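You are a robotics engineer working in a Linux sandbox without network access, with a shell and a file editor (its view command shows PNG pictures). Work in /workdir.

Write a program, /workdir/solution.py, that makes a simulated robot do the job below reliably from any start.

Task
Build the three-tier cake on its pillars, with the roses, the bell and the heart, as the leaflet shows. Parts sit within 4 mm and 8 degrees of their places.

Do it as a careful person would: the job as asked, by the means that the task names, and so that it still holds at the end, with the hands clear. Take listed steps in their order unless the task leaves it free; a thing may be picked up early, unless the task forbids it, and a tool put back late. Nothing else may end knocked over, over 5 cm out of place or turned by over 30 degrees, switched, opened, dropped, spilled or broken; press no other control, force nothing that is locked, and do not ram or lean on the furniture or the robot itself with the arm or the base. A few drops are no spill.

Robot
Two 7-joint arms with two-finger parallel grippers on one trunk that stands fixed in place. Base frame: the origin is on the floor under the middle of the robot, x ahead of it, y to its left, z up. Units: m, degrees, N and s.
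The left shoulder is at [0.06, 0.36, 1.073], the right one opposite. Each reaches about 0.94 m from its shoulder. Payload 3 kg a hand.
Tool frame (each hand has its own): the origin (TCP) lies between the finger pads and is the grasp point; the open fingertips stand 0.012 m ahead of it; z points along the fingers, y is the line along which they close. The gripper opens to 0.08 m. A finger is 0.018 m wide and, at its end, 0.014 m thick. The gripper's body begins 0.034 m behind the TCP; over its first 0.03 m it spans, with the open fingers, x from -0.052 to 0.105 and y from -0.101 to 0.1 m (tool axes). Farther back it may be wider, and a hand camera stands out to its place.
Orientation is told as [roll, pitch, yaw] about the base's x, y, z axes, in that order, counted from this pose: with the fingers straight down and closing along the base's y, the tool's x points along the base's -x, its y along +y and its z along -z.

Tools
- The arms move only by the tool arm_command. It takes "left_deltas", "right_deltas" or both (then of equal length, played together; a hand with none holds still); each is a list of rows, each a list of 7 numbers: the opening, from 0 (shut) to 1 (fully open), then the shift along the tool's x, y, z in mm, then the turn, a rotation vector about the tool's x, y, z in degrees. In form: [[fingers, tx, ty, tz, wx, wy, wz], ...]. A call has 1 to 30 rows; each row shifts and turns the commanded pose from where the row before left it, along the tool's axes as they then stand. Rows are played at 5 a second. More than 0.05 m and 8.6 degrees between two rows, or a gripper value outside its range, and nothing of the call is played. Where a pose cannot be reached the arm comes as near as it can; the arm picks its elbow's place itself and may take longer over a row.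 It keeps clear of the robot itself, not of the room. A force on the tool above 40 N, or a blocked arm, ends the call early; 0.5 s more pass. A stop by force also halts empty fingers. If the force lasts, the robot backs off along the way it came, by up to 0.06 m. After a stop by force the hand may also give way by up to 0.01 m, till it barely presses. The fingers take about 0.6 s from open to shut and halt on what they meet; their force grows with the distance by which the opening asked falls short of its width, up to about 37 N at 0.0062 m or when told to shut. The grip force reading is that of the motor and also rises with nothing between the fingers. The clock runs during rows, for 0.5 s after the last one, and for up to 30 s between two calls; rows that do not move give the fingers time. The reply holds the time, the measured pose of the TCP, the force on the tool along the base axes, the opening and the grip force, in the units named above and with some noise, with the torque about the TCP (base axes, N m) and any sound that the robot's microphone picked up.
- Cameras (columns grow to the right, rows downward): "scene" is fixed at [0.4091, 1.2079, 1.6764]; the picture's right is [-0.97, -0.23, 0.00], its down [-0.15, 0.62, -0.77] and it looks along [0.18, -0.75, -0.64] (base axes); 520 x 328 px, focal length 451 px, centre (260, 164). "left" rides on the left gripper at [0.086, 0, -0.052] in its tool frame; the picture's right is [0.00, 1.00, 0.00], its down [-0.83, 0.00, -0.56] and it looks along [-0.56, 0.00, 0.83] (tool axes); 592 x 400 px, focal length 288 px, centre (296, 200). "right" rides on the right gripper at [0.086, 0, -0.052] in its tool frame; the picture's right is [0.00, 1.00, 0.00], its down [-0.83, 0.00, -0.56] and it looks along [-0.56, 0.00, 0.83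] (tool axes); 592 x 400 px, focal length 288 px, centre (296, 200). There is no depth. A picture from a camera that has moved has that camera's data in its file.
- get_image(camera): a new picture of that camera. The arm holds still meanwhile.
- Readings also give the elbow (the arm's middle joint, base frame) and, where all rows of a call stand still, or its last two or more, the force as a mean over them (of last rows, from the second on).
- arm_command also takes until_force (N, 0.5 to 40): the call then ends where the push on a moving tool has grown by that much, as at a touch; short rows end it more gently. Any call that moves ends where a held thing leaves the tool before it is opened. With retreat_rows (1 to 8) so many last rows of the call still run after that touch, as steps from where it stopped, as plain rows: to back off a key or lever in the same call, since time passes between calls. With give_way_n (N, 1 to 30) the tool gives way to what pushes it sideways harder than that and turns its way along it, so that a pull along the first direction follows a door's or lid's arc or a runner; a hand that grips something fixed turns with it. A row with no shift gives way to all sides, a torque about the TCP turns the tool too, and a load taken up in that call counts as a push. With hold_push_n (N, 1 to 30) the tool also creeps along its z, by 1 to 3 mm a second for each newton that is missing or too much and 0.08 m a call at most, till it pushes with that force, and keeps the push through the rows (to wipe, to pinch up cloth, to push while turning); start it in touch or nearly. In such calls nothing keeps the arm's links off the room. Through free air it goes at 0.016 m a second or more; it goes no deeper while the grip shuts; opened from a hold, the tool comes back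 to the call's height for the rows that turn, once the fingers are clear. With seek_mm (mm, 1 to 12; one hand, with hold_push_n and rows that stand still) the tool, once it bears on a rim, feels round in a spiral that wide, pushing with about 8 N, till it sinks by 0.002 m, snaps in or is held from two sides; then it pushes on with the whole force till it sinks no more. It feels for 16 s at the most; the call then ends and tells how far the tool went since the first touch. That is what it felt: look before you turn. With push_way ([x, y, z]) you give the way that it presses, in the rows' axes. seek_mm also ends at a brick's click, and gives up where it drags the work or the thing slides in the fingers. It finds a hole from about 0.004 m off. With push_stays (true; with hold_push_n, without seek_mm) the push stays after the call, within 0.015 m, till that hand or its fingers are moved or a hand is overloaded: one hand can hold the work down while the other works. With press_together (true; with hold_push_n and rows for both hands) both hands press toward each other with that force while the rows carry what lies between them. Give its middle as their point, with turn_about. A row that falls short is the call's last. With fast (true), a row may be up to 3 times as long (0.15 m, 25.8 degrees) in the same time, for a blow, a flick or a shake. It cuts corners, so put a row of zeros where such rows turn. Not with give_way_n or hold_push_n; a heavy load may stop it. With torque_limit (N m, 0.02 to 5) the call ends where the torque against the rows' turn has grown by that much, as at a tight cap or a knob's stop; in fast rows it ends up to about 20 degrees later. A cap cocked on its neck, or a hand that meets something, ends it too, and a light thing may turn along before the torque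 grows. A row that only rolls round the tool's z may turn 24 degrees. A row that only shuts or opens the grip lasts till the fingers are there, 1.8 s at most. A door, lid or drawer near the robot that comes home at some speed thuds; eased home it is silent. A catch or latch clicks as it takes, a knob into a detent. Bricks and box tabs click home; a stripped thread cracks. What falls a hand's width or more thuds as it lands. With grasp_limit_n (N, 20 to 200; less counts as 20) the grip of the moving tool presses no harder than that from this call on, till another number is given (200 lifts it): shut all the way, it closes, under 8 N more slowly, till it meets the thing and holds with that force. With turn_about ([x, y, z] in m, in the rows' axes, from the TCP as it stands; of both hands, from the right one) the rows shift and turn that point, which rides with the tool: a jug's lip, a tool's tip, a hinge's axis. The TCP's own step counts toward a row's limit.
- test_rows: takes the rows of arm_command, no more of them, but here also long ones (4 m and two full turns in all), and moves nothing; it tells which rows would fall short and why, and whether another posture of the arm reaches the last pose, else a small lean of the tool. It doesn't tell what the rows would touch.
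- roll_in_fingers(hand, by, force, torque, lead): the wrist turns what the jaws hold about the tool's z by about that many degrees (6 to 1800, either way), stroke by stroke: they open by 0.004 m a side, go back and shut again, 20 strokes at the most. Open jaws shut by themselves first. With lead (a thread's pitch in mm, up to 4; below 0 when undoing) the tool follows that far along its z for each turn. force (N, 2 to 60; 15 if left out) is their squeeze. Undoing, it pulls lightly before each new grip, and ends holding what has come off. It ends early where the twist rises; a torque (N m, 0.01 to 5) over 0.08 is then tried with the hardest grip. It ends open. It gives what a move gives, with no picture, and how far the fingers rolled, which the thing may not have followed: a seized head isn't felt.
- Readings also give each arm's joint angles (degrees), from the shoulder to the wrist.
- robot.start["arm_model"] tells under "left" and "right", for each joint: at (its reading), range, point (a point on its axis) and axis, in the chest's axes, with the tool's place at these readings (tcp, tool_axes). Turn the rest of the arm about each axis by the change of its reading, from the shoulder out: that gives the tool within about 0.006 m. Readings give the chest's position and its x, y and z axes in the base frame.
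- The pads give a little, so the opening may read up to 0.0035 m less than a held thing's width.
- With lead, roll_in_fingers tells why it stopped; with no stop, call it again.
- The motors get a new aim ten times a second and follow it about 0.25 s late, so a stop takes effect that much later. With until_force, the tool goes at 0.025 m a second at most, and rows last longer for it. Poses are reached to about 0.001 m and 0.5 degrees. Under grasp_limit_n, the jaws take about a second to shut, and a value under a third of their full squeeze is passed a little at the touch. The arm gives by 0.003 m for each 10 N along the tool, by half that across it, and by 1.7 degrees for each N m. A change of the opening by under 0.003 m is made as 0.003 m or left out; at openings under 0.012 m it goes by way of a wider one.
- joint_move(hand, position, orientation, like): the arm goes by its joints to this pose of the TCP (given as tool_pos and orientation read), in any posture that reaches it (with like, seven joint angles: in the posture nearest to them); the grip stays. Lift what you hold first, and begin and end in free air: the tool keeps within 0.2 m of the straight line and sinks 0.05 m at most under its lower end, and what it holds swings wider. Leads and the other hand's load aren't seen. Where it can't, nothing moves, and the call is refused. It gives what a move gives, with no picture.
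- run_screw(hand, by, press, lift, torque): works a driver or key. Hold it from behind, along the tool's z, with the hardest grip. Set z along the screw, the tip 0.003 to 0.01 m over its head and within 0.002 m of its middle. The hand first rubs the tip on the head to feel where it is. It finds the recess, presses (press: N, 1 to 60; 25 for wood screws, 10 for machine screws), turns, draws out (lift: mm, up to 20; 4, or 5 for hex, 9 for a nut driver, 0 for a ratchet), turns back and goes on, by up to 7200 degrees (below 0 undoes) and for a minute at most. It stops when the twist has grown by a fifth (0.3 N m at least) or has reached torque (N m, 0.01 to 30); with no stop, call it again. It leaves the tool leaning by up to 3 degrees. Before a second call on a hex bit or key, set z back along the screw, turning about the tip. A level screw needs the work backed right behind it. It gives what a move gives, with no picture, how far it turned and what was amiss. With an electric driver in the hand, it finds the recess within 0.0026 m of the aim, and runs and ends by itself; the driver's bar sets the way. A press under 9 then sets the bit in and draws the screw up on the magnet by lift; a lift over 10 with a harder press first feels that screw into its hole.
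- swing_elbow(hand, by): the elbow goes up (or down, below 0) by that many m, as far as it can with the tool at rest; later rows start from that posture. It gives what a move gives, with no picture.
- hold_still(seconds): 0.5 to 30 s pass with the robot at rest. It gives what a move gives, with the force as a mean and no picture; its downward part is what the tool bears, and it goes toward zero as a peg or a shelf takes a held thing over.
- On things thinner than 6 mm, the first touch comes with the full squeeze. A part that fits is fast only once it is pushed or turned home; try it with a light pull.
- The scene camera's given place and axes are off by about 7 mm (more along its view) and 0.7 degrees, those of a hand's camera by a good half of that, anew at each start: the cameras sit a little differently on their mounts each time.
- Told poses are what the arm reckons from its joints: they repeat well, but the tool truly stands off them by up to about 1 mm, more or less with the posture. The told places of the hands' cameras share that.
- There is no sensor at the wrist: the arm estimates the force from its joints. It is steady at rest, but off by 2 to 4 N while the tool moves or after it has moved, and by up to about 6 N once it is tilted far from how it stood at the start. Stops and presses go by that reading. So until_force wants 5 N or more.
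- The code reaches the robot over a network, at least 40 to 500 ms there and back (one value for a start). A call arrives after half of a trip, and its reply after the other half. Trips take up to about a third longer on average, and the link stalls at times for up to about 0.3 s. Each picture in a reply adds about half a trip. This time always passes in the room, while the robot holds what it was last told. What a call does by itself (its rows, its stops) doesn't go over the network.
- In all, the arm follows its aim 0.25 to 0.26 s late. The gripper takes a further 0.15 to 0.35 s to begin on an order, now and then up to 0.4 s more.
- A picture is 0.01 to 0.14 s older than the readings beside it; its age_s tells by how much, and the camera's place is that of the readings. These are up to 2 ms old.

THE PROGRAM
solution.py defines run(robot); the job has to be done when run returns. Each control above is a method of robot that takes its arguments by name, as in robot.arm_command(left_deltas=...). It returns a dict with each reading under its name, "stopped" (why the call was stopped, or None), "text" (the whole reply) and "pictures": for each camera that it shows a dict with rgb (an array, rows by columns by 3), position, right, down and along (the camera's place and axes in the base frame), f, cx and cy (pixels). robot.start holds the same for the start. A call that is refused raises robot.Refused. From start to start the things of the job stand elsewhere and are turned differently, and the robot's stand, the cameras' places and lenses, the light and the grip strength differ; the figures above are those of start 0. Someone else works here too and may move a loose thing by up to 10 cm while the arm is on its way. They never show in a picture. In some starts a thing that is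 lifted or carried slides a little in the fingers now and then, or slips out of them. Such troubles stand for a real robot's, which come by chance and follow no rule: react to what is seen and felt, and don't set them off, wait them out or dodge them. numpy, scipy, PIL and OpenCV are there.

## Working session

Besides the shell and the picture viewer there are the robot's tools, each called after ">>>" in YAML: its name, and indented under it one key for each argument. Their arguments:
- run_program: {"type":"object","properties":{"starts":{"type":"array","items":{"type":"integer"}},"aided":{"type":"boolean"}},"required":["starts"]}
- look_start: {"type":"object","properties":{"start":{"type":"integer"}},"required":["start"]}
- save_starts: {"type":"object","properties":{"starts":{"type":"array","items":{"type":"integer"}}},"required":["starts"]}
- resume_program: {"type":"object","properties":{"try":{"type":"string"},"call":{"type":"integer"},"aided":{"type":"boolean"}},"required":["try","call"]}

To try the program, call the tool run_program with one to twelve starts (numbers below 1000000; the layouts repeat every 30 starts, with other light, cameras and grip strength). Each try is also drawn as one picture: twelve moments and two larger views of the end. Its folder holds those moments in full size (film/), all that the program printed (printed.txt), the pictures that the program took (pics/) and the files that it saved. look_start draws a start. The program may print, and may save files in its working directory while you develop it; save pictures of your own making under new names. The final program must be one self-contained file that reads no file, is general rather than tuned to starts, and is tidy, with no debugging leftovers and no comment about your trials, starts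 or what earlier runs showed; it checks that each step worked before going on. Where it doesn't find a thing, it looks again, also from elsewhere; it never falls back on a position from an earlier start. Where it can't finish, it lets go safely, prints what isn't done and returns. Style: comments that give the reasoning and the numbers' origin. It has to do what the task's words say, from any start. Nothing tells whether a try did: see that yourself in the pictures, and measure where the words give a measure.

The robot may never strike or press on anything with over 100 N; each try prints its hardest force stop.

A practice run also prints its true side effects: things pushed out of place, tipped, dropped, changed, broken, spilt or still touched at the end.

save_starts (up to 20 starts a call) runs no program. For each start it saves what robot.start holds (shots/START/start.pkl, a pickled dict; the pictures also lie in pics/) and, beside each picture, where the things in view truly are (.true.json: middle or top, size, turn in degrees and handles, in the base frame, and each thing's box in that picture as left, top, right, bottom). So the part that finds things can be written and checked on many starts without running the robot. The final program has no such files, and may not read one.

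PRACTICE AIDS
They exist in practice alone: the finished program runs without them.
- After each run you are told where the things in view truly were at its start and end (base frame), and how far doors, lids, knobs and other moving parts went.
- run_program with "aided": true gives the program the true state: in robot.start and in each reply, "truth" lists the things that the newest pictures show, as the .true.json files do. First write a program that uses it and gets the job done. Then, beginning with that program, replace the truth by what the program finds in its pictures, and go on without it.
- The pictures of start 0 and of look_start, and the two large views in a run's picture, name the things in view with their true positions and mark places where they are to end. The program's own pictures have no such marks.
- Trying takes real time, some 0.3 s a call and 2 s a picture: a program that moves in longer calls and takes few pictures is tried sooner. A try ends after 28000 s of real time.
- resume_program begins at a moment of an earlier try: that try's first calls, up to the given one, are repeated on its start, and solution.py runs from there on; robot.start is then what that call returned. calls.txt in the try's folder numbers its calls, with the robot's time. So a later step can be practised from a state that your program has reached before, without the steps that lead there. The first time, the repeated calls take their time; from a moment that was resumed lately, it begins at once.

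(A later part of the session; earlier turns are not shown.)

```bash
cd /workdir && cat src/a_base.py && cat src/c_move.py
```

```text
"""Builds the three-tier pillar cake in the order of the leaflet.

The left hand sets all small parts and its camera does all measuring. A tier is too soft to be
squeezed, so both hands carry it on their open fingers. The foam with the parts and the tray with
the tiers stand partly out of reach: they are drawn nearer first and put back at the end. A part
that slips out of the fingers is looked for, taken up, turned upright with the right hand's help
and stood in the foam again.

Lengths are in m and angles in degrees. The sizes are those of the kit's parts; where the things
stand is found in the pictures.
"""
from collections import namedtuple
from contextlib import suppress
from itertools import combinations, product

import cv2
import numpy as np
from scipy.ndimage import map_coordinates
from scipy.optimize import least_squares
from scipy.spatial.transform import Rotation

UP = np.array([0.0, 0.0, 1.0])

# ---- The robot, from its description ----
FINGERS_DOWN = np.diag([-1.0, 1.0, -1.0])    # the tool's axes at orientation [0, 0, 0]
FULL_OPENING = 0.08
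SHOULDER = np.array([0.06, 0.36, 1.073])     # the left one
UPRIGHT_REACH = 0.775                        # from there to the wrist, with 25 mm to spare
LEANING_REACH = 0.86                         # with the fingers leaning outward by 18 degrees
WRIST = 0.21                                 # behind the TCP
# A hand's body as boxes, each from and to in the tool's x, y and z: the palm, the block on its back,
# the camera with its stalk, and the wrist.
HAND_BOXES = [((-0.021, 0.021), (-0.101, 0.101), (-0.06, -0.034)), ((-0.052, -0.02), (-0.02, 0.02), (-0.08, -0.038)),
              ((0.02, 0.105), (-0.02, 0.02), (-0.075, -0.04)), ((-0.045, 0.045), (-0.045, 0.045), (-0.2, -0.11))]
LEFT_PARK = np.array([0.48, 0.3, 1.1])
RIGHT_PARK = np.array([0.35, -0.45, 1.1])    # out of the left hand's way
RIGHT_READY = np.array([0.4, -0.1, 1.05])    # in free air before the table
HANDOVER = np.array([0.52, -0.03, 1.05])     # in free air, where both arms reach with ease
OVERHANG_MARGIN = 0.06                       # a slab's middle stays this far behind the table's edge

# ---- The kit ----
SMALL, LARGE, PINK, YELLOW = range(4)        # marks in a picture: 6 mm hole, 11 mm hole, roses


def hole_pattern(pillar, rose, colour, middle):
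    """Rows of (x, y, mark) on a tier's top: the holes, far ones first, and the roses in them."""
    holes = [(x * pillar, y * pillar, LARGE) for x in (1, -1) for y in (1, -1)]
    holes += [(x * rose, y * rose, SMALL) for x, y in ((1, 0), (0, 1), (0, -1), (-1, 0))]
    return np.array(holes + [(*hole[:2], colour) for hole in holes[4:]] + [(0, 0, SMALL)] * middle)


BOTTOM_HOLES = hole_pattern(0.036, 0.072, PINK, True)
MIDDLE_HOLES = hole_pattern(0.0235, 0.0475, YELLOW, False)
TOP_HOLES = np.array([(0, 0, SMALL)])
BOTTOM_HEIGHT = 0.0665                       # from the table to the icing on top
BOTTOM_RADIUS = 0.097
BOARD_HEIGHT = 0.006
BOARD_RADIUS = 0.12                          # the board under the bottom tier

# An upper tier: its height from feet to top, its plate's radius, where it stands on the tray, how
# far its feet stand over the tier below, and the room between its plate and the roses down there.
# Then, for the left and the right hand: their pitch and how far their pads go in under the rim at
# the riser, which stops the fingertips, and their pitch while carrying.
Tier = namedtuple('Tier', 'name height plate on_tray storey room pitch inside carrying')
MIDDLE = Tier('middle tier', 0.0525, 0.078, (-0.0532, 0.0408), 0.0352, 0.0208, (40, 40), (0.005, 0.005), 40)
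TOP = Tier('top tier', 0.0485, 0.053, (0.0815, -0.0595), 0.0305, 0.0195, (41, 47), (0.003, 0.004), 26)
FEET = 0.007                                 # sockets under a plate, which take the pillars' pegs
PLATE = 0.003                                # its thickness
LEDGE = 0.016                                # by which it is wider than its cake
PEG = 0.0062
RISER = 0.028                                # a tier's feet over the table while it is on the tray
TRAY_HALF = np.array([0.1496, 0.1345])
TRAY_RIM = 0.012

FOAM_HALF = np.array([0.15, 0.12])
FOAM_HEIGHT = 0.02
FOAM_DEPTH = 0.016                           # of a stem in the foam
COLUMNS = (0.093, 0.031, -0.031, -0.093)

# A small part: its places in the foam, the hole that it takes, its width in the fingers, and,
# measured up from its tip, where it is gripped, where its top is and how deep it goes into a tier.
Part = namedtuple('Part', 'name slots hole width grip top depth')
LARGE_ROSE = Part('large rose', [(-0.116, y) for y in COLUMNS], SMALL, 0.030, 0.035, 0.043, 0.0225)
SMALL_ROSE = Part('small rose', [(-0.0587, y) for y in COLUMNS], SMALL, 0.022, 0.034, 0.040, 0.022)
BELL = Part('bell', [(-0.0007, 0.062)], SMALL, 0.0213, 0.0415, 0.049, 0.0225)
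HEART = Part('heart', [(-0.0007, -0.062)], SMALL, 0.006, 0.0565, 0.073, 0.022)    # gripped over its thick neck
SHORT_PILLAR = Part('short pillar', [(0.0572, y) for y in COLUMNS], LARGE, 0.017, 0.058, 0.072, 0.036)
LONG_PILLAR = Part('long pillar', [(0.1173, y) for y in COLUMNS], LARGE, 0.020, 0.074, 0.091, 0.0505)
PARTS = (LARGE_ROSE, SMALL_ROSE, BELL, HEART, SHORT_PILLAR, LONG_PILLAR)
SLOTS = np.array([(*slot, part.hole) for part in PARTS for slot in part.slots])
# Each slot shows either as a hole or, in the roses' rows, as a rose.
FOAM_MARKS = np.vstack([SLOTS, [(*slot, PINK) for slot in LARGE_ROSE.slots],
                        [(*slot, YELLOW) for slot in SMALL_ROSE.slots]])
ROSE_MIDDLE = {PINK: 0.0335, YELLOW: 0.031}  # the middle of a rose's head over its tip
# Half the outline of a stem's pointed end, as (height, radius), for each size of hole.
TIP_OUTLINE = {SMALL: [(-0.0005, 0.0006), (0.0023, 0.0025), (0.009, 0.0025)],
               LARGE: [(-0.0025, 0.001), (0.0035, 0.0048), (0.013, 0.005)]}
# Half a whole part's outline, likewise: three places on the stem and three on the head. A part that
# lies is taken up by the middle of its head.
THIN = [(0.005, 0.0025), (0.011, 0.0025), (0.017, 0.0025)]
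OUTLINE = {
    LARGE_ROSE.name: np.array(THIN + [(0.029, 0.0125), (0.034, 0.015), (0.039, 0.015)]),
    SMALL_ROSE.name: np.array(THIN + [(0.028, 0.0095), (0.032, 0.011), (0.036, 0.011)]),
    BELL.name: np.array(THIN + [(0.0245, 0.013), (0.031, 0.0105), (0.038, 0.009)]),
    HEART.name: np.array(THIN + [(0.05, 0.014), (0.058, 0.019), (0.064, 0.0198)]),
    SHORT_PILLAR.name: np.array([(0.007, 0.005), (0.018, 0.005), (0.029, 0.005),
                                 (0.039, 0.0083), (0.051, 0.008), (0.063, 0.0083)]),
    LONG_PILLAR.name: np.array([(0.007, 0.005), (0.025, 0.005), (0.043, 0.005),
                                (0.054, 0.0098), (0.068, 0.0095), (0.082, 0.0098)])}
COLOUR = {LARGE_ROSE.name: PINK, SMALL_ROSE.name: YELLOW, HEART.name: YELLOW}
STEM_GRIP = 0.015                            # the right TCP from a head; its fingertips reach 13 mm further
HOVER = 0.035                                # a tip this high hides no hole, even if it has slid down


class Trouble(Exception):
    """A step did not work."""


class Slipped(Trouble):
    """A part has left the fingers."""


# ---------------------------------------------------------------- geometry

def spin(axis, angle):
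    return Rotation.from_euler(axis, angle, degrees=True).as_matrix()


def heading(angle):
    return spin('z', angle)[:, 0]


def upright(yaw, lean=0.0):
    """Tool axes with the fingers down, leaning forward (away from the camera) by `lean`."""
    return spin('z', yaw) @ FINGERS_DOWN @ spin('y', -lean)


def slanted(towards, pitch):
    """Tool axes with the camera on top and the fingers pointing `pitch` below level."""
    return upright(towards + 180, pitch - 90)


def wrapped(angle, period=360.0):
    return (angle + period / 2) % period - period / 2


def yaw_of(axes):
    """A hand's turn about the vertical, within the wrist's range of about -210 to 150."""
    return wrapped(np.degrees(np.arctan2(-axes[0, 1], axes[1, 1])) + 30) - 30


def flat(vector):
    """A vector's level length."""
    return float(np.hypot(vector[0], vector[1]))


def unit(vectors):
    return vectors / (np.linalg.norm(vectors, axis=-1, keepdims=True) + 1e-12)


def frame(first, second):
    """Axes whose x is `first` and whose y leans toward `second`."""
    third = unit(np.cross(first, second))
    return np.array([first, np.cross(third, first), third]).T


def at_height(point, z):
    return np.array([point[0], point[1], z])


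class Place:
    """A level frame; calling it turns an offset in that frame into a point in the base frame."""

    def __init__(self, at, yaw):
        self.at, self.yaw = np.array(at, float), float(yaw)

    def __call__(self, x=0.0, y=0.0, z=0.0):
        return self.at + spin('z', self.yaw) @ [x, y, z]

    def points(self, offsets):
        return self.at + np.asarray(offsets)[:, :2] @ spin('z', self.yaw)[:, :2].T

    def local(self, point):
        return (point - self.at) @ spin('z', self.yaw)

    def raised(self, by):
        return Place(self.at + by * UP, self.yaw)

    def towards(self, other, share):
        return Place(self.at + share * (other.at - self.at), self.yaw + share * (other.yaw - self.yaw))

    def gap(self, half, points):
        """The level distance from a rectangle of these half sizes, lying here, to the points."""
        return np.linalg.norm(np.maximum(np.abs(self.local(points)[..., :2]) - half, 0), axis=-1)


# Something that stands in the way: the middle of its top, and a rectangle widened by a radius.
Block = namedtuple('Block', 'top half radius')


def relief(blocks, points, margin=0.0):
    """The height of the highest block that is under each point, or within `margin` of that."""
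    return np.max([top.at[2] * (top.gap(half, points) <= radius + margin) for top, half, radius in blocks], 0)


# ---------------------------------------------------------------- moving

class Hand:
    """One arm. A pose is (point, axes); every move is reckoned from the measured pose, so that
    the same move made again takes out what the joints' friction left over."""

    def __init__(self, robot, name):
        self.robot, self.name = robot, name
        self.opening = FULL_OPENING
        self.read(robot.start)
        self.first_posture = self.joints

    def read(self, reply):
        self.at = np.array(reply[f'{self.name}_tool_pos'])
        self.axes = Rotation.from_euler('xyz', reply[f'{self.name}_orientation'], degrees=True) \
            .as_matrix() @ FINGERS_DOWN
        self.joints = reply[f'{self.name}_joint angles']
        self.width = reply[f'{self.name}_width']
        self.force = np.array(reply[f'{self.name}_force'])

    def rows(self, poses, step, turn=8.0, start=None):
        """Rows through the poses, each at most `step` long and turning by at most `turn`."""
        (at, axes), rows = start or (self.at, self.axes), []
        for point, goal in poses:
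            rotation = Rotation.from_matrix(axes.T @ goal).as_rotvec(degrees=True)
            count = int(np.ceil(max(np.linalg.norm(point - at) / step, np.linalg.norm(rotation) / turn, 1)))
            for _ in range(count):
                shift = axes.T @ (point - at) * 1000 / count
                rows.append([float(v) for v in (self.opening / FULL_OPENING, *shift, *rotation / count)])
                axes = axes @ Rotation.from_rotvec(rotation / count, degrees=True).as_matrix()
            at = point
        return rows

    def play(self, rows, **options):
        """Returns why the rows were stopped, or None."""
        for first in range(0, len(rows), 30):
            reply = self.robot.arm_command(**{f'{self.name}_deltas': rows[first:first + 30]}, **options)
            self.read(reply)
            if reply['stopped']:
                return reply['stopped']
        return None

    def is_at(self, pose, slack=0.006):
        turn = Rotation.from_matrix(self.axes.T @ pose[1]).magnitude()
        return np.linalg.norm(self.at - pose[0]) < slack and turn < np.radians(4)

    def is_empty(self):
        """Whether the fingers have shut on nothing; the thinnest stem reads 4 mm."""
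        return self.width < 0.002

    def move(self, *poses, step=0.04):
        stopped = self.play(self.rows(poses, step))
        if stopped and self.opening == 0 and 'left the tool' in stopped:
            raise Slipped(f'the {self.name} hand has lost its part')
        if stopped or not self.is_at(poses[-1]):
            raise Trouble(f'the {self.name} hand did not get to {poses[-1][0].round(3)} ({stopped})')

    def slide(self, poses, step):
        """Moves with a thing that slides on the table. If that catches, goes on from where it is."""
        for _ in range(3):
            if not self.play(self.rows(poses, step)):
                break
            poses = poses[np.argmin([np.linalg.norm(pose[0] - self.at) for pose in poses]):]

    def shift(self, offset, step=0.04):
        self.move((self.at + offset, self.axes), step=step)

    def settle(self, pose):
        """Poses are only reached to about 1 mm; a second try takes out most of what is left."""
        self.move(pose)
        if not self.is_at(pose, 0.0008):
            self.move(pose)

    def feel(self, pose, step, force=6):
        """Moves to the pose unless something is in the way; says whether it got there.

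        The force is only estimated from the joints, so a stop counts once it comes again on the spot.
        """
        for _ in range(4):
            before = self.at
            if not self.play(self.rows([pose], step), until_force=force):
                return self.is_at(pose)
            if np.linalg.norm(self.at - before) < 0.0015 or np.linalg.norm(self.force) > 1.5 * force:
                break
        return self.is_at(pose, 0.002)

    def grip(self, opening, **options):
        self.opening = min(opening, FULL_OPENING)
        self.play([[self.opening / FULL_OPENING, 0, 0, 0, 0, 0, 0]], **options)

    def pinch(self, width):
        """Shuts on a thing with the gentlest grip there is. Under 6 mm the first touch would come
        with the full squeeze, so there the jaws are brought up in steps first."""
        if width < 0.01:
            self.play([[opening / FULL_OPENING, 0, 0, 0, 0, 0, 0] for opening in width + np.array(
                [0.01, 0.0055, 0.0055, 0.0015, 0.0015, 0.0015])], grasp_limit_n=20)
        self.grip(0, grasp_limit_n=20)

    def swing(self, pose, posture):
        """Goes to the pose by the joints, into the posture nearest to the one given."""
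        orientation = Rotation.from_matrix(pose[1] @ FINGERS_DOWN).as_euler('xyz', degrees=True)
        for _ in range(3):
            with suppress(self.robot.Refused):
                self.read(self.robot.joint_move(hand=self.name, position=pose[0].tolist(),
                                                orientation=orientation.tolist(), like=list(posture)))
            if self.is_at(pose):
                return
            self.shift([-0.03, 0, 0.03])    # there may be a way from elsewhere
        raise Trouble(f'the {self.name} arm did not swing to {pose[0].round(3)}')


def reach(points):
    return np.linalg.norm(points[..., :2] - SHOULDER[:2], axis=-1)


def within_reach(point):
    """The point, drawn in to where the left hand can still point straight down."""
    return at_height(SHOULDER + (point - SHOULDER) * min(1, UPRIGHT_REACH / reach(point)), point[2])


def lean_for(bed, hole, turn):
    """The least lean that keeps the wrist in reach while the hand, turned by `turn` against the cake or
    the foam, carries a part 0.13 m over a hole. Beyond 18 degrees the camera comes down among the parts."""
    for lean in range(19):
        if np.linalg.norm(bed(*hole, 0.13) - WRIST * upright(bed.yaw + turn, lean)[:, 2] - SHOULDER) < UPRIGHT_REACH:
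            break
    return lean


# How the hands hold a tier: the place of its feet; for each hand its pitch, how far its pads are in
# under the rim and how much higher it is; and how far both are drawn back along their fingers.
Hold = namedtuple('Hold', 'at yaw pitch inside rise back')


class Cradle:
    """The open fingers of both hands under a tier's plate.

    The fingers must slant, or the hands would strike the tray. A plate whose rim lies on such
    slopes creeps off them, so they go in further, until its flat underside lies on the back corners
    of the four pads. That level stretch is 7.5 mm long. The rows follow on from the poses last asked
    for, since each correction would jog the tier.
    """
    CORNER = np.array([0.009, 0, -0.0065])    # of a pad, 18.5 mm long, in the tool's frame
    SNUG = 0.0055

    def __init__(self, hands, tier, turns, hold):
        self.hands, self.tier, self.turns, self.hold = hands, tier, turns, hold
        self.aims = self.poses(hold)

    def feet(self):
        return Place(self.hold.at, self.hold.yaw)

    def low_pitch(self):
        """The hands' pitch just over the riser: a little flatter, which parts their cameras."""
        return np.maximum(self.tier.carrying, np.subtract(self.tier.pitch, 8))

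    def depth(self):
        """How far the fingertips reach below the plate."""
        return -(spin('y', self.tier.carrying) @ [0.012 - self.CORNER[2], 0, -0.018])[2]

    def poses(self, hold):
        rim = np.sqrt(self.tier.plate ** 2 - (FULL_OPENING / 2) ** 2)
        poses = []
        for turn, pitch, inside, rise in zip(self.turns, hold.pitch, hold.inside, hold.rise):
            axes = slanted(hold.yaw + turn, pitch)
            corner = hold.at + (FEET + rise) * UP - (rim - inside) * heading(hold.yaw + turn)
            poses.append((corner - axes @ self.CORNER - hold.back * axes[:, 2], axes))
        return poses

    def play(self, holds):
        """Plays one row for each hold. A tier that is set down ends a call early; then the rest follows."""
        for _ in range(4):
            steps = [self.poses(hold) for hold in holds]
            left, right = (hand.rows([pair[i] for pair in steps], 1, 180, self.aims[i])
                           for i, hand in enumerate(self.hands))
            reply = self.hands[0].robot.arm_command(left_deltas=left, right_deltas=right)
            for hand in self.hands:
                hand.read(reply)
            arrived = all(hand.is_at(pose) for hand, pose in zip(self.hands, steps[-1]))
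            if arrived and not reply['stopped']:
                self.aims, self.hold = steps[-1], holds[-1]
                return
            row = np.argmin([np.linalg.norm(pair[0][0] - self.hands[0].at) for pair in steps])
            holds = holds[row if reply['stopped'] else max(row - 2, 0):]    # or else a row was out of reach
            self.aims, self.hold = [(hand.at, hand.axes) for hand in self.hands], holds[0]
            if not reply['stopped'] or max(np.linalg.norm(hand.force) for hand in self.hands) > 20:
                break
        if not arrived:
            raise Trouble(f'the hands did not follow with the {self.tier.name} ({reply["stopped"]})')

    def go(self, step, **changes):
        """Changes the hold. Each call gathers and loses speed softly; its longest row is `step`."""
        start, goal = self.hold, self.hold._replace(**changes)
        length = max(np.linalg.norm(there[0] - here[0] - 0.2 * share * (there[1] - here[1])[:, 2])
                     for there, here in zip(self.poses(goal), self.poses(start)) for share in (0, 1))
        count = int(np.pi / 2 * length / step) + 2    # the way of the fingers, or of the wrists
        calls = -(-count // 30)
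        for call in range(calls):
            shares = (call + (1 - np.cos(np.linspace(0, np.pi, -(-count // calls) + 1)[1:])) / 2) / calls
            self.play([Hold(*(a + share * np.subtract(b, a) for a, b in zip(start, goal))) for share in shares])
        self.hold = goal


def hand_points(opening):
    """Points at most 8 mm apart all through a hand, in its frame. The fingers flare toward the palm."""
    boxes = list(HAND_BOXES)
    for way in (1, -1):
        for thickness, span in ((0.014, (-0.008, 0.012)), (0.02, (-0.02, -0.008)), (0.026, (-0.034, -0.02))):
            boxes.append(((-0.009, 0.009), (way * opening / 2, way * (opening / 2 + thickness)), span))
    grids = [np.meshgrid(*(np.linspace(*span, int(np.ptp(span) / 0.008) + 2) for span in box)) for box in boxes]
    return np.vstack([np.stack(grid, -1).reshape(-1, 3) for grid in grids])


def can_hand_over(stem):
    """Whether the other hand gets at a stem that points this way in the tool's frame. It must stand
    out between the fingers, and not too far back toward the block or, on its side, the camera."""
    return abs(stem[1]) < 0.3 and (-0.25 if stem[0] > 0 else -0.5) < stem[2] < 0.7


def clear_poses(point, offset, bearing, opening, blocks):
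    """Poses of the left hand, turned and leaning in many ways, that bring the spot `offset` of its frame
    over the point. Each is raised till it is 1.5 mm clear of the blocks, and comes with that rise."""
    hand = hand_points(opening)
    for yaw, lean in product(wrapped(bearing + np.arange(0, 360, 15)), range(-50, 41, 10)):
        axes = upright(yaw, lean)
        at = point - axes @ offset
        if yaw < 120 and reach(at - WRIST * axes[:, 2]) < UPRIGHT_REACH:
            body = at + hand @ axes.T
            rise = max(0, np.max(relief(blocks, body, 0.004) + 0.0015 - body[:, 2]))
            yield at + rise * UP, axes, rise


# How a lying part is taken up: the hand's pose, the part's width there, and whether the other hand
# can take it over from that grip.
Pick = namedtuple('Pick', 'at axes width handy')


def plan_pick(part, fallen, blocks, missed):
    """The best way to take up a lying part, by its head or else by its stem, that is unlike the picks
    that have missed it; or None. Of a part that is seen only faintly, just the head's place is sure."""
    heights, radii = OUTLINE[part.name].T
    bearing, plain = np.degrees(np.arctan2(fallen.stem[1], fallen.stem[0])), fallen.score > PLAIN
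    best = (np.inf, None)
    for by_head, height, width in ((True, heights[4], 2 * radii.max()), (False, heights[0], 2 * radii[0])):
        point = fallen.head + (heights[4] - height) * fallen.stem
        for at, axes, rise in clear_poses(point, [0, 0, 0.002], bearing, width + 0.012, blocks):
            stem = axes.T @ fallen.stem
            handy = by_head and plain and can_hand_over(stem)
            # The pads end 10 mm past the point. The more crosswise the stem lies in the hand, the
            # nearer to level it can be laid down.
            grips = rise < 0.0085 and (abs(stem[1]) < 0.75 if plain else by_head)
            tried = any(flat(pick.at - at) < 0.015 and np.linalg.norm(pick.axes - axes) < 0.6 for pick in missed)
            cost = 3 * (not handy) + 0.5 * (not by_head) + 3 * abs(stem[1]) + 3 * stem[2] ** 2 \
                + axes[2, 0] ** 2 + 100 * rise
            if grips and not tried and cost < best[0]:
                best = (cost, Pick(at, axes, width, handy))
    return best[1]


def plan_foam_drag(foam, cake, edge):
    """Which front rose to draw the foam by, and where to, so that the farthest pillar is nearest.

    A slab that is drawn by one point trails like a cart, with its axle about 0.14 m behind.
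    """
    def plane(point):
        return complex(point[0], point[1])

    shifts = (np.arange(-0.25, 0.05, 0.004)[:, None] + 1j * np.arange(-0.1, 0.2, 0.004)).ravel()
    room = min(0.015, foam.gap(FOAM_HALF, cake) - BOARD_RADIUS - 0.001)
    best = (np.inf, None, None)
    for slot in LARGE_ROSE.slots:
        start, arm = plane(foam(*slot)), -plane(slot) / abs(plane(slot))
        axle, allowed = start + 0.14 * arm * np.exp(1j * np.radians(foam.yaw)), True
        for share in np.linspace(0.05, 1, 20):
            grip = start + share * shifts
            axle = grip + 0.14 * (axle - grip) / abs(axle - grip)
            turn = (axle - grip) / 0.14 / arm
            centre = grip - turn * plane(slot)
            board = (plane(cake) - centre) / turn
            gap = np.hypot(*np.maximum(abs(np.array([board.real, board.imag])) - FOAM_HALF[:, None], 0))
            allowed &= (gap - BOARD_RADIUS > room) & (centre.real > edge + OVERHANG_MARGIN)
        far = abs(centre + turn * plane(LONG_PILLAR.slots[-1]) - plane(SHOULDER))
        # The less it has to turn, the less the guess about the axle matters, and the less it goes
        # aside, the easier it is pushed back.
        effort = 0.1 * abs(np.angle(turn) - np.radians(foam.yaw)) + 0.05 * abs(shifts) + 0.3 * abs(shifts.imag)
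        cost = np.where(allowed, np.maximum(far, LEANING_REACH - 0.025) + effort, np.inf)
        if cost.min() < best[0]:
            best = (cost.min(), slot, shifts[cost.argmin()])
    if best[1] is None:
        raise Trouble('there is no room to draw the foam nearer')
    return best[1], np.array([best[2].real, best[2].imag, 0])


def plan_foam_push(start, home):
    """Places for the foam on its way home. It will go only about 15 degrees aside from the way it
    points, so it is steered like a cart. The leaflet stands close behind its old place, so its far
    corners stop short of that."""
    ahead, aside, _ = home.local(start.at) * -1
    bearing = np.degrees(np.arctan2(aside, max(ahead, 0.01)))
    steer = np.clip(bearing - np.clip(bearing, -15, 15), -20, 20)
    goal = Place(home(-0.008 - FOAM_HALF[1] * abs(np.sin(np.radians(steer / 2)))), home.yaw + steer / 2)
    way = [start.towards(goal, share) for share in np.linspace(0, 1, 13)]
    bend = 1.5 * (home.yaw + steer - (start.yaw + goal.yaw) / 2) * (steer != 0)
    return [Place(place.at, place.yaw + bend * np.sin(np.pi * i / 12)) for i, place in enumerate(way)]


def clear_of_cake(tray, cake, room=0.01):
    """The tray's place, shifted to the left until there is that much room to the cake's board."""
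    while tray.gap(TRAY_HALF, cake) < BOARD_RADIUS + room:
        tray = Place(tray.at + [0, 0.001, 0], tray.yaw)
    return tray
```

```bash
cd /workdir && sed -n 1,420p src/d_job.py
```

```text
# ---------------------------------------------------------------- the job

class Job:
    def __init__(self, robot):
        self.robot = robot
        self.left, self.right = Hand(robot, 'left'), Hand(robot, 'right')
        self.mount = np.zeros(7)
        self.table = 0.74        # a usual height to begin the search with; survey() measures it
        self.edge = None
        self.cake = None         # the top of the highest tier that is in its place
        self.holes = BOTTOM_HOLES
        self.off_axis = np.zeros(3)    # of the middle tier, against the bottom one
        self.foam = self.foam_home = None
        self.twists = {}         # of the roses by which the foam was drawn, against the foam
        self.tray = self.tray_home = None
        self.waiting = [(part, slot) for part in PARTS for slot in part.slots]    # in the foam
        self.built = []          # round things on the cake: (place on it, height of the top, radius)
        self.hole_radius = 0.003    # of the top tier's hole
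        self.hanging = 0.012     # how far the fingers, or the part in them, reach below the TCP

    # ---- looking ----

    def look(self):
        return View(self.robot.get_image(camera='left')['pictures']['left'], self.mount)

    def way_over(self, point, axes):
        """Poses that take the left hand there over everything on the table."""
        left = self.left
        tallest = self.cake.at[2] + LONG_PILLAR.top - LONG_PILLAR.depth if self.cake else 0
        height = max(tallest + 0.02 + self.hanging, point[2]) if flat(point - left.at) > 0.01 else point[2]
        poses = [(at_height(left.at, height), left.axes)] if left.at[2] < height - 0.005 else []
        yaws = yaw_of(left.axes), yaw_of(axes)
        if np.ptp(yaws) > 150:    # the short way round might lead past the wrist's stop
            poses.append((at_height((left.at + point) / 2, height), upright(np.mean(yaws))))
        if point[2] < height:
            poses.append((at_height(point, height), axes))
        return poses + [(point, axes)]

    def park(self):
        """Takes the left hand into free air, and its arm back into its first posture."""
        left, pose = self.left, (LEFT_PARK, upright(0))
        # A stretched arm can't rise all the way; from where it gets to, it goes straight home.
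        for way in (self.way_over(*pose), [pose]):
            left.play(left.rows(way, 0.04))
            if left.at[2] > LEFT_PARK[2] - 0.05:
                left.swing(pose, left.first_posture)
                return
        raise Trouble('the left hand did not get into free air')

    def travel(self, point, axes):
        """The arm picks its own posture and may drift to a joint's stop; then it starts afresh."""
        try:
            self.left.move(*self.way_over(point, axes))
        except Slipped:
            raise
        except Trouble:
            self.park()
            self.left.move(*self.way_over(point, axes))

    def locate(self, name, near, offset, find):
        """Finds a thing from `offset` in its own frame; failing that, from higher up and aside."""
        detours = [(-0.06, 0, 0.1), (-0.08, 0.15, 0.14), (-0.08, -0.15, 0.14), (-0.16, 0, 0.14)]
        detour = None
        for _ in range(9):
            point = near(*offset) + (detour or 0.0)
            self.travel(within_reach(at_height(point, min(point[2], 1.15))), upright(wrapped(near.yaw, 180)))
            place = find(self.look(), near)
            if place is None:
                if not detours:
                    break
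                detour = detours.pop(0)
            elif detour is None and flat(place.at - near.at) < 0.03:
                return place
            else:
                near, detour = place, None
        raise Trouble(f'the {name} was not found')

    def locate_tier(self, name, near, pattern, doubt=0.0):
        def find(view, near):
            match = match_tier(view, pattern, near, 0.3, 5, doubt=doubt)
            return match and match.place
        return self.locate(name, near, (0, 0, 0.12), find)

    def check_cake(self):
        """Finds the cake again. Roses tell its place less exactly than the bare holes did before."""
        def find(view, near):
            match = match_tier(view, self.holes, near, 0.3, 4, roses=True)
            return match and match.place
        if self.holes is TOP_HOLES:
            cake = self.locate_top(self.cake)
        else:
            cake = self.locate('cake', self.cake, (-0.025, 0, 0.16), find)
        if flat(cake.at - self.cake.at) > 0.002 or abs(cake.yaw - self.cake.yaw) > 2:
            self.cake = cake

    def locate_foam(self):
        def find(view, near):
            match = match_foam(view, near, 0.3)
            return match and match.place
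        self.foam = self.locate('foam', self.foam, (-0.06, 0, 0.15), find)

    def locate_tray(self):
        self.tray = self.locate('tray', self.tray, (-0.1, 0, 0.27),
                                lambda view, near: find_tray(view, near, 0.11, 30))

    def survey(self):
        """Finds the bottom tier, and uses its holes to learn how the left camera really sits."""
        self.right.move((RIGHT_PARK, upright(0)))
        doubt = 0.024    # in height: the table's and, until it is calibrated, the camera's
        guess = Place(at_height(self.left.at + [0.1, 0, 0], self.table + BOTTOM_HEIGHT), 0)
        self.cake = self.locate_tier('bottom tier', guess, BOTTOM_HOLES, doubt)
        for _ in range(3):
            sightings = []
            # Turns about two different axes tell the camera's shift from its tilt.
            for yaw, lean, distance in ((0, -8, 0.1), (70, 0, 0.11), (50, 28, 0.1), (0, 30, 0.15),
                                        (-50, 28, 0.1), (-80, 0, 0.11), (0, 0, 0.17)):
                axes = upright(yaw, lean)
                self.left.move((self.cake.at - distance * axes[:, 2], axes))
                view = self.look()
                match = match_tier(view, BOTTOM_HOLES, self.cake, 0.2, 5, doubt=doubt)
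                if match:
                    sightings.append((view, match))
            if len(sightings) >= 5:
                mount, cake, error = calibrate(sightings, self.cake)
                if error < 1.5:
                    break
            self.cake = self.locate_tier('bottom tier', self.cake, BOTTOM_HOLES, doubt)
        else:
            raise Trouble('the camera could not be calibrated')
        self.mount, self.cake, self.table = mount, cake, cake.at[2] - BOTTOM_HEIGHT

        for ahead in (0.2, 0.3, 0.4):
            spot = at_height(cake.at - [ahead + 0.05, 0, 0], self.table)
            self.travel(spot + [0.03, 0, 0.2], upright(0, -30))
            self.edge = find_table_edge(self.look(), spot)
            if self.edge:
                break
        else:
            raise Trouble("the table's edge was not found")

        self.built = [((0, 0), self.table + BOARD_HEIGHT, BOARD_RADIUS), ((0, 0), cake.at[2], BOTTOM_RADIUS)]
        # The foam and the tray are looked for on either side of the cake.
        self.tray = Place(at_height(cake.at + [0, 0.32, 0], self.table + TRAY_RIM), 0)
        self.foam = Place(at_height(cake.at - [0, 0.3, 0], self.table + FOAM_HEIGHT), 0)
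        self.locate_foam()
        self.foam_home = self.foam

    # ---- the foam ----

    def draw_foam_near(self):
        """Draws the foam by a front rose until the left hand reaches all that stands in it."""
        left = self.left
        for _ in range(3):
            start = self.foam
            if reach(start(*LONG_PILLAR.slots[-1])) < LEANING_REACH:
                return
            slot, shift = plan_foam_drag(start, self.cake.at, self.edge)
            held = self.grasp(LARGE_ROSE, slot, 0, lean_for(start, slot, 0))
            if held:
                left.slide([(left.at + shift, left.axes)], 0.008)
                self.foam = Place(start.at + shift, start.yaw)
            self.let_go(LARGE_ROSE)
            self.locate_foam()
            if held:
                self.twists[slot] = self.twists.get(slot, 0) + start.yaw - self.foam.yaw
        raise Trouble('the foam could not be drawn near enough')

    def put_foam_back(self):
        """Pushes the foam home with both open fingers, which hold its turn."""
        left, home = self.left, self.foam_home
        left.opening = FULL_OPENING
        self.park()
        for tries_left in (4, 3, 2, 1, 0):
            self.locate_foam()
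            start = self.foam
            if flat(start.at - home.at) < 0.043 and abs(start.yaw - home.yaw) < 20:
                return
            if not tries_left:
                raise Trouble('the foam is not back in its place')
            way = plan_foam_push(start, home)
            # The line of the push should pass between the fingers and through the foam's middle.
            ahead, aside, _ = start.local(way[-1].at)
            behind = (-FOAM_HALF[0] - 0.009, np.clip(-FOAM_HALF[0] * aside / ahead, -0.04, 0.04), -0.001)
            self.travel(start(*behind) - 0.012 * heading(start.yaw) + 0.03 * UP, upright(start.yaw))
            if left.feel((left.at - 0.03 * UP, left.axes), 0.005):
                # Rising by 3 mm on the way, the fingers ease the foam's front over the table's edge.
                rises = np.linspace(0, 0.003, len(way))
                left.slide([(place(*behind) + rise * UP, upright(place.yaw)) for place, rise in zip(way, rises)], 0.005)
                left.shift(-0.01 * heading(way[-1].yaw))
                self.foam = way[-1]

    # ---- the small parts ----

    def grasp(self, part, slot, turn, lean):
        """Grips the part in the foam, unless that has been moved; says whether the fingers hold it."""
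        left = self.left
        point, axes = self.foam(*slot, part.grip - FOAM_DEPTH), upright(self.foam.yaw + turn, lean)
        left.opening = part.width + 0.018
        height = self.foam.at[2] + LONG_PILLAR.top - FOAM_DEPTH + 0.035
        left.move((at_height(left.at, height), axes), (at_height(point, height), axes))
        marks = foam_marks(self.look(), self.foam(*slot), 0.12)
        return not have_moved(marks, self.foam.points(SLOTS)) and self.shut_on(part, point, axes)

    def shut_on(self, part, point, axes):
        """Comes down on a part that stands and shuts the fingers; says whether they hold it."""
        left = self.left
        left.move((point + UP * (part.top - part.grip + 0.02), axes))
        if not left.feel((point, axes), 0.005):
            return False
        if not left.is_at((point, axes), 0.0008):
            left.move((point, axes))
        left.pinch(part.width)
        return self.holds(part)

    def holds(self, part):
        return abs(self.left.width - part.width) < 0.004

    def let_go(self, part):
        """Opens just enough to clear the part, but not its neighbours, and rises off it."""
        self.left.grip(part.width + 0.008)
        self.hanging = 0.012
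        self.left.shift(UP * (part.top - part.grip + 0.03), step=0.015)

    def take(self, part, slot, turn, lean):
        """Lifts the part out of the foam. Returns where its tip is in the tool's frame."""
        left, misses = self.left, 0
        for _ in range(8):
            self.locate_foam()
            if self.grasp(part, slot, turn, lean):
                self.hanging = part.grip + 0.015
                left.play(left.rows([(left.at + UP * (FOAM_DEPTH + HOVER), left.axes)], 0.008))
                # However the part leans, its tip has risen straight out of the hole. Measuring that
                # hole as the one in the cake will be measured cancels the camera's errors.
                view = self.look()
                holes = find_holes(view, self.foam(*slot), 0.01)
                tip = at_height(holes[0] if len(holes) else self.foam(*slot), left.at[2] - part.grip)
                off = find_tip(view, tip, part.hole, 0.002)
                slid = -off[2]
                if self.holds(part) and slid < 0.004:
                    return left.axes.T @ (tip + off - left.at)
                print(f'The {part.name} has slipped at the lift and is taken again.')
                if self.holds(part):    # by its very top: it goes back for a new grip
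                    left.feel((left.at - UP * (HOVER + FOAM_DEPTH - slid - 0.003), left.axes), 0.002, 5)
            else:
                misses += 1
            self.let_go(part)
            if misses == 3:
                raise Slipped(f'the {part.name} is not in its slot')
        raise Trouble(f'the {part.name} could not be taken')

    def enter(self, part, mouth, axes):
        """Feels the tip into a hole, at whose mouth it is with the hand at `mouth`; says if it is in.

        At 5 mm a second the late stop adds 4 N at most. The second push is for a tip that has only
        glanced off the rim. A stem that leans in the fingers would bind further down, so the last
        part of the way is left to its weight; the fingertips stay 3 mm over the icing.
        """
        left = self.left
        left.settle((mouth + 0.006 * UP, axes))
        deep = (mouth - UP * min(0.018, part.grip - 0.015), axes)
        for _ in range(2):
            if not left.play(left.rows([deep], 0.001), until_force=5):
                break
        return left.at[2] < mouth[2] - 0.012

    def stands_in(self, part, mouth, depth):
        """A rose that is in its hole shows its head over it; any other part hides the hole."""
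        for _ in range(2):
            view = self.look()
            if part in (LARGE_ROSE, SMALL_ROSE):
                if any(flat(rose[:3] - mouth) < 0.006 for rose in find_roses(view, mouth - UP * depth, 0.03)):
                    return True
            elif not len(find_holes(view, mouth, 0.008)):
                return True
            self.left.shift([-0.02, 0, 0.04])
        return False

    def insert(self, part, tip, hole, turn, lean, in_foam=False):
        """Stands the held part, whose tip is at `tip` in the tool's frame, in a hole of the cake or the foam."""
        left = self.left
        # The pointed tips find a hole from 1.5 mm off. One camera can't tell a tip that is further
        # ahead from one that is higher, so after a miss the hole is felt for in that direction first.
        nudges = [(0, 0), (0, 0), (1, 0), (-1, 0), (2, 0), (-2, 0), (0, 1), (0, -1), (3, 0), (-3, 0)]
        # The pads keep a tip from going sideways; it is far aside only in a part that was regripped.
        pattern, depth, aside, find_again = (SLOTS, FOAM_DEPTH, 0.006, self.locate_foam) if in_foam else \
            (self.holes, part.depth, 0.0012, self.check_cake)
        for nudge in nudges:
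            bed = self.foam if in_foam else self.cake
            axes = upright(bed.yaw + turn, lean)
            self.travel(bed(*hole, HOVER) - axes @ tip, axes)
            view = self.look()
            if left.is_empty():
                raise Slipped(f'the {part.name} has slipped out')
            holes = find_holes(view, bed(*hole), 0.014)
            if not len(holes) or have_moved(find_holes(view, bed.at, pattern[:, 0].max() + 0.01), bed.points(pattern)):
                find_again()
                continue
            off = find_tip(view, left.at + left.axes @ tip, part.hole, aside)
            mouth = holes[0, :3] - axes @ (tip + 0.002 * np.array([*nudge, 0])) - off
            left.move((at_height(mouth, left.at[2]), axes))
            if self.enter(part, mouth, axes):
                self.let_go(part)
                if not self.stands_in(part, holes[0, :3], depth):
                    raise Slipped(f'the {part.name} is not in its hole')
                return
            print(f'The {part.name} has missed its hole and is aimed again.')
            left.shift(0.015 * UP, step=0.006)
        raise Trouble(f'the {part.name} did not go into its hole')

    def has_fallen_in(self, part, bed, hole, depth, turn, lean):
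        """Whether a lost part has dropped straight into this hole: it must be seen and felt there."""
        point, axes = bed(*hole, max(part.grip - depth, 0.015)), upright(bed.yaw + turn, lean)
        over = point + UP * (part.top - part.grip + 0.03)
        self.left.opening, self.hanging = part.width + 0.018, 0.012
        self.travel(over, axes)
        if not self.stands_in(part, bed(*hole), depth):
            return False
        self.travel(over, axes)
        felt = self.shut_on(part, point, axes)
        self.let_go(part)
        return felt

    def set_part(self, part, slot, hole, turn=0):
        """Takes a part from its slot to its hole. The hand is turned by `turn` against both."""
        self.waiting.remove((part, slot))
        lost_at = None
        for _ in range(5):
            lean = max(lean_for(self.foam, slot, turn), lean_for(self.cake, hole, turn))
            try:
                if lost_at is not None:
                    if self.has_fallen_in(part, self.cake, hole, part.depth, turn, lean):
                        break
                    if not self.has_fallen_in(part, self.foam, slot, FOAM_DEPTH, turn, lean):
                        self.fetch(part, lost_at, slot, turn, lean)
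                    lost_at = None
                tip = self.take(part, slot, turn + self.twists.get(slot, 0), lean)
                try:
                    self.insert(part, tip, hole, turn, lean)
                    break
                except Slipped:
                    raise
                except Trouble as trouble:
                    print(f'It goes back for a new grip: {trouble}.')
                    self.insert(part, tip, slot, turn, lean, in_foam=True)
            except Slipped as slip:
                print(f'It is looked for: {slip}.')
                lost_at = self.left.at
        else:
            raise Trouble(f'the {part.name} could not be set')
        self.built.append((hole, self.cake.at[2] + part.top - part.depth, part.width / 2))

    def set_roses(self, part):
        # A rose is not quite round. Turned by 15 degrees the pads lie flat on it, so it can't roll.
        for slot, hole in zip(part.slots, self.holes[4:8, :2]):
            self.set_part(part, slot, hole, -15)

    def set_long_pillars(self):
        # Far holes first, so the camera never hangs over a pillar; and the pillar nearest to the
        # cake first, as the hand's body reaches over the cake while taking it. For the farthest
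        # pillars the hand turns, so that it leans straight away from the shoulder.
        for slot, hole, turn in zip(LONG_PILLAR.slots, self.holes[:4, :2], (0, 0, -30, -30)):
            self.set_part(LONG_PILLAR, slot, hole, turn)

    def set_short_pillars(self):
        # Only along its diagonal is there room for the fingers between the small roses. Turned to
        # the right, the hand's body points at the cake, so then it takes the pillars far from it.
        # Turned to the left it gains little by leaning, so for a hole far away it stays straight.
        for index, hole, turn in zip((3, 0, 1, 2), self.holes[:4, :2], (-45, 45, 45, -45)):
            too_far = turn > 0 and lean_for(self.cake, hole, turn) > 12
            self.set_part(SHORT_PILLAR, SHORT_PILLAR.slots[index], hole, 0 if too_far else turn)

    # ---- a part that has fallen ----

    def blocks(self):
        """What is known to stand about: the wide things that a part may lie on, and the small parts."""
        posts = [Block(Place(at_height(self.cake(*place), top), 0), 0, radius) for place, top, radius in self.built]
        wide = [Block(Place([self.edge + 1, 0, self.table], 0), 1, 0), Block(self.foam, FOAM_HALF, 0),
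                Block(self.tray.raised(RISER + MIDDLE.height - TRAY_RIM), TRAY_HALF, 0)]
        small = [Block(Place(self.foam(*slot, part.top - FOAM_DEPTH), self.foam.yaw),
                       (0, OUTLINE[part.name][:, 1].max() - part.width / 2), part.width / 2)
                 for part, slot in self.waiting]
        return wide + [post for post in posts if post.radius > 0.02], \
            small + [post for post in posts if post.radius <= 0.02]

    def sight_fallen(self, part, around, half, yaws, ruled_out):
        """Looks at a square of the table from several sides, and finds what looks most like the part."""
        views, height = [], max(self.table + 0.18, self.cake.at[2] + 0.075)
        for yaw in yaws:
            self.travel(within_reach(at_height(around - 0.04 * heading(yaw), height)), upright(yaw))
            views.append(self.look())
        wide, small = self.blocks()
        floor = Place(around, 0).points(list(product(np.arange(-half, half, 0.003), repeat=2)))
        floor[:, 2] = relief(wide, floor, 0.006)    # a head may hang over an edge
        # Beyond the hand's reach stands the leaflet, whose drawings look like the parts.
        free = (floor[:, 2] > relief(small + ruled_out, floor, 0.008)) & (reach(floor) < LEANING_REACH)
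        if not free.any():
            return Fallen(around, UP, 0)
        fallen = find_fallen(part, views, floor[free])
        fallen.head[2] = max(fallen.head[2], relief(wide, fallen.head) + 0.0045)    # the heart lies lowest
        return fallen

    def search(self, part, around, ruled_out):
        """Looks for a lying part about a point, then all round the cake. Each find is judged again
        from other sides."""
        finds = []
        with suppress(Trouble):    # the part may hide the cake's marks
            self.check_cake()
        for middle in (around, self.foam.at, self.cake(-0.1, 0.05), self.cake(0.08, -0.12)):
            guess = self.sight_fallen(part, middle, 0.15, (0, 55, -55), ruled_out)
            if guess.score > 0.9 * FAINT:
                finds.append(self.sight_fallen(part, guess.head, 0.02, (25, -25, -85, 85), ruled_out))
                if finds[-1].score > PLAIN:
                    break
        if not any(fallen.score > FAINT for fallen in finds):
            raise Trouble(f'the {part.name} was not found where the fingers can get at it')
        return max(finds, key=lambda fallen: fallen.score)

    def pick_up(self, part, fallen, pick):
        """Takes up a lying part. Returns its head and stem in the tool's frame, or None."""
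        left = self.left
```

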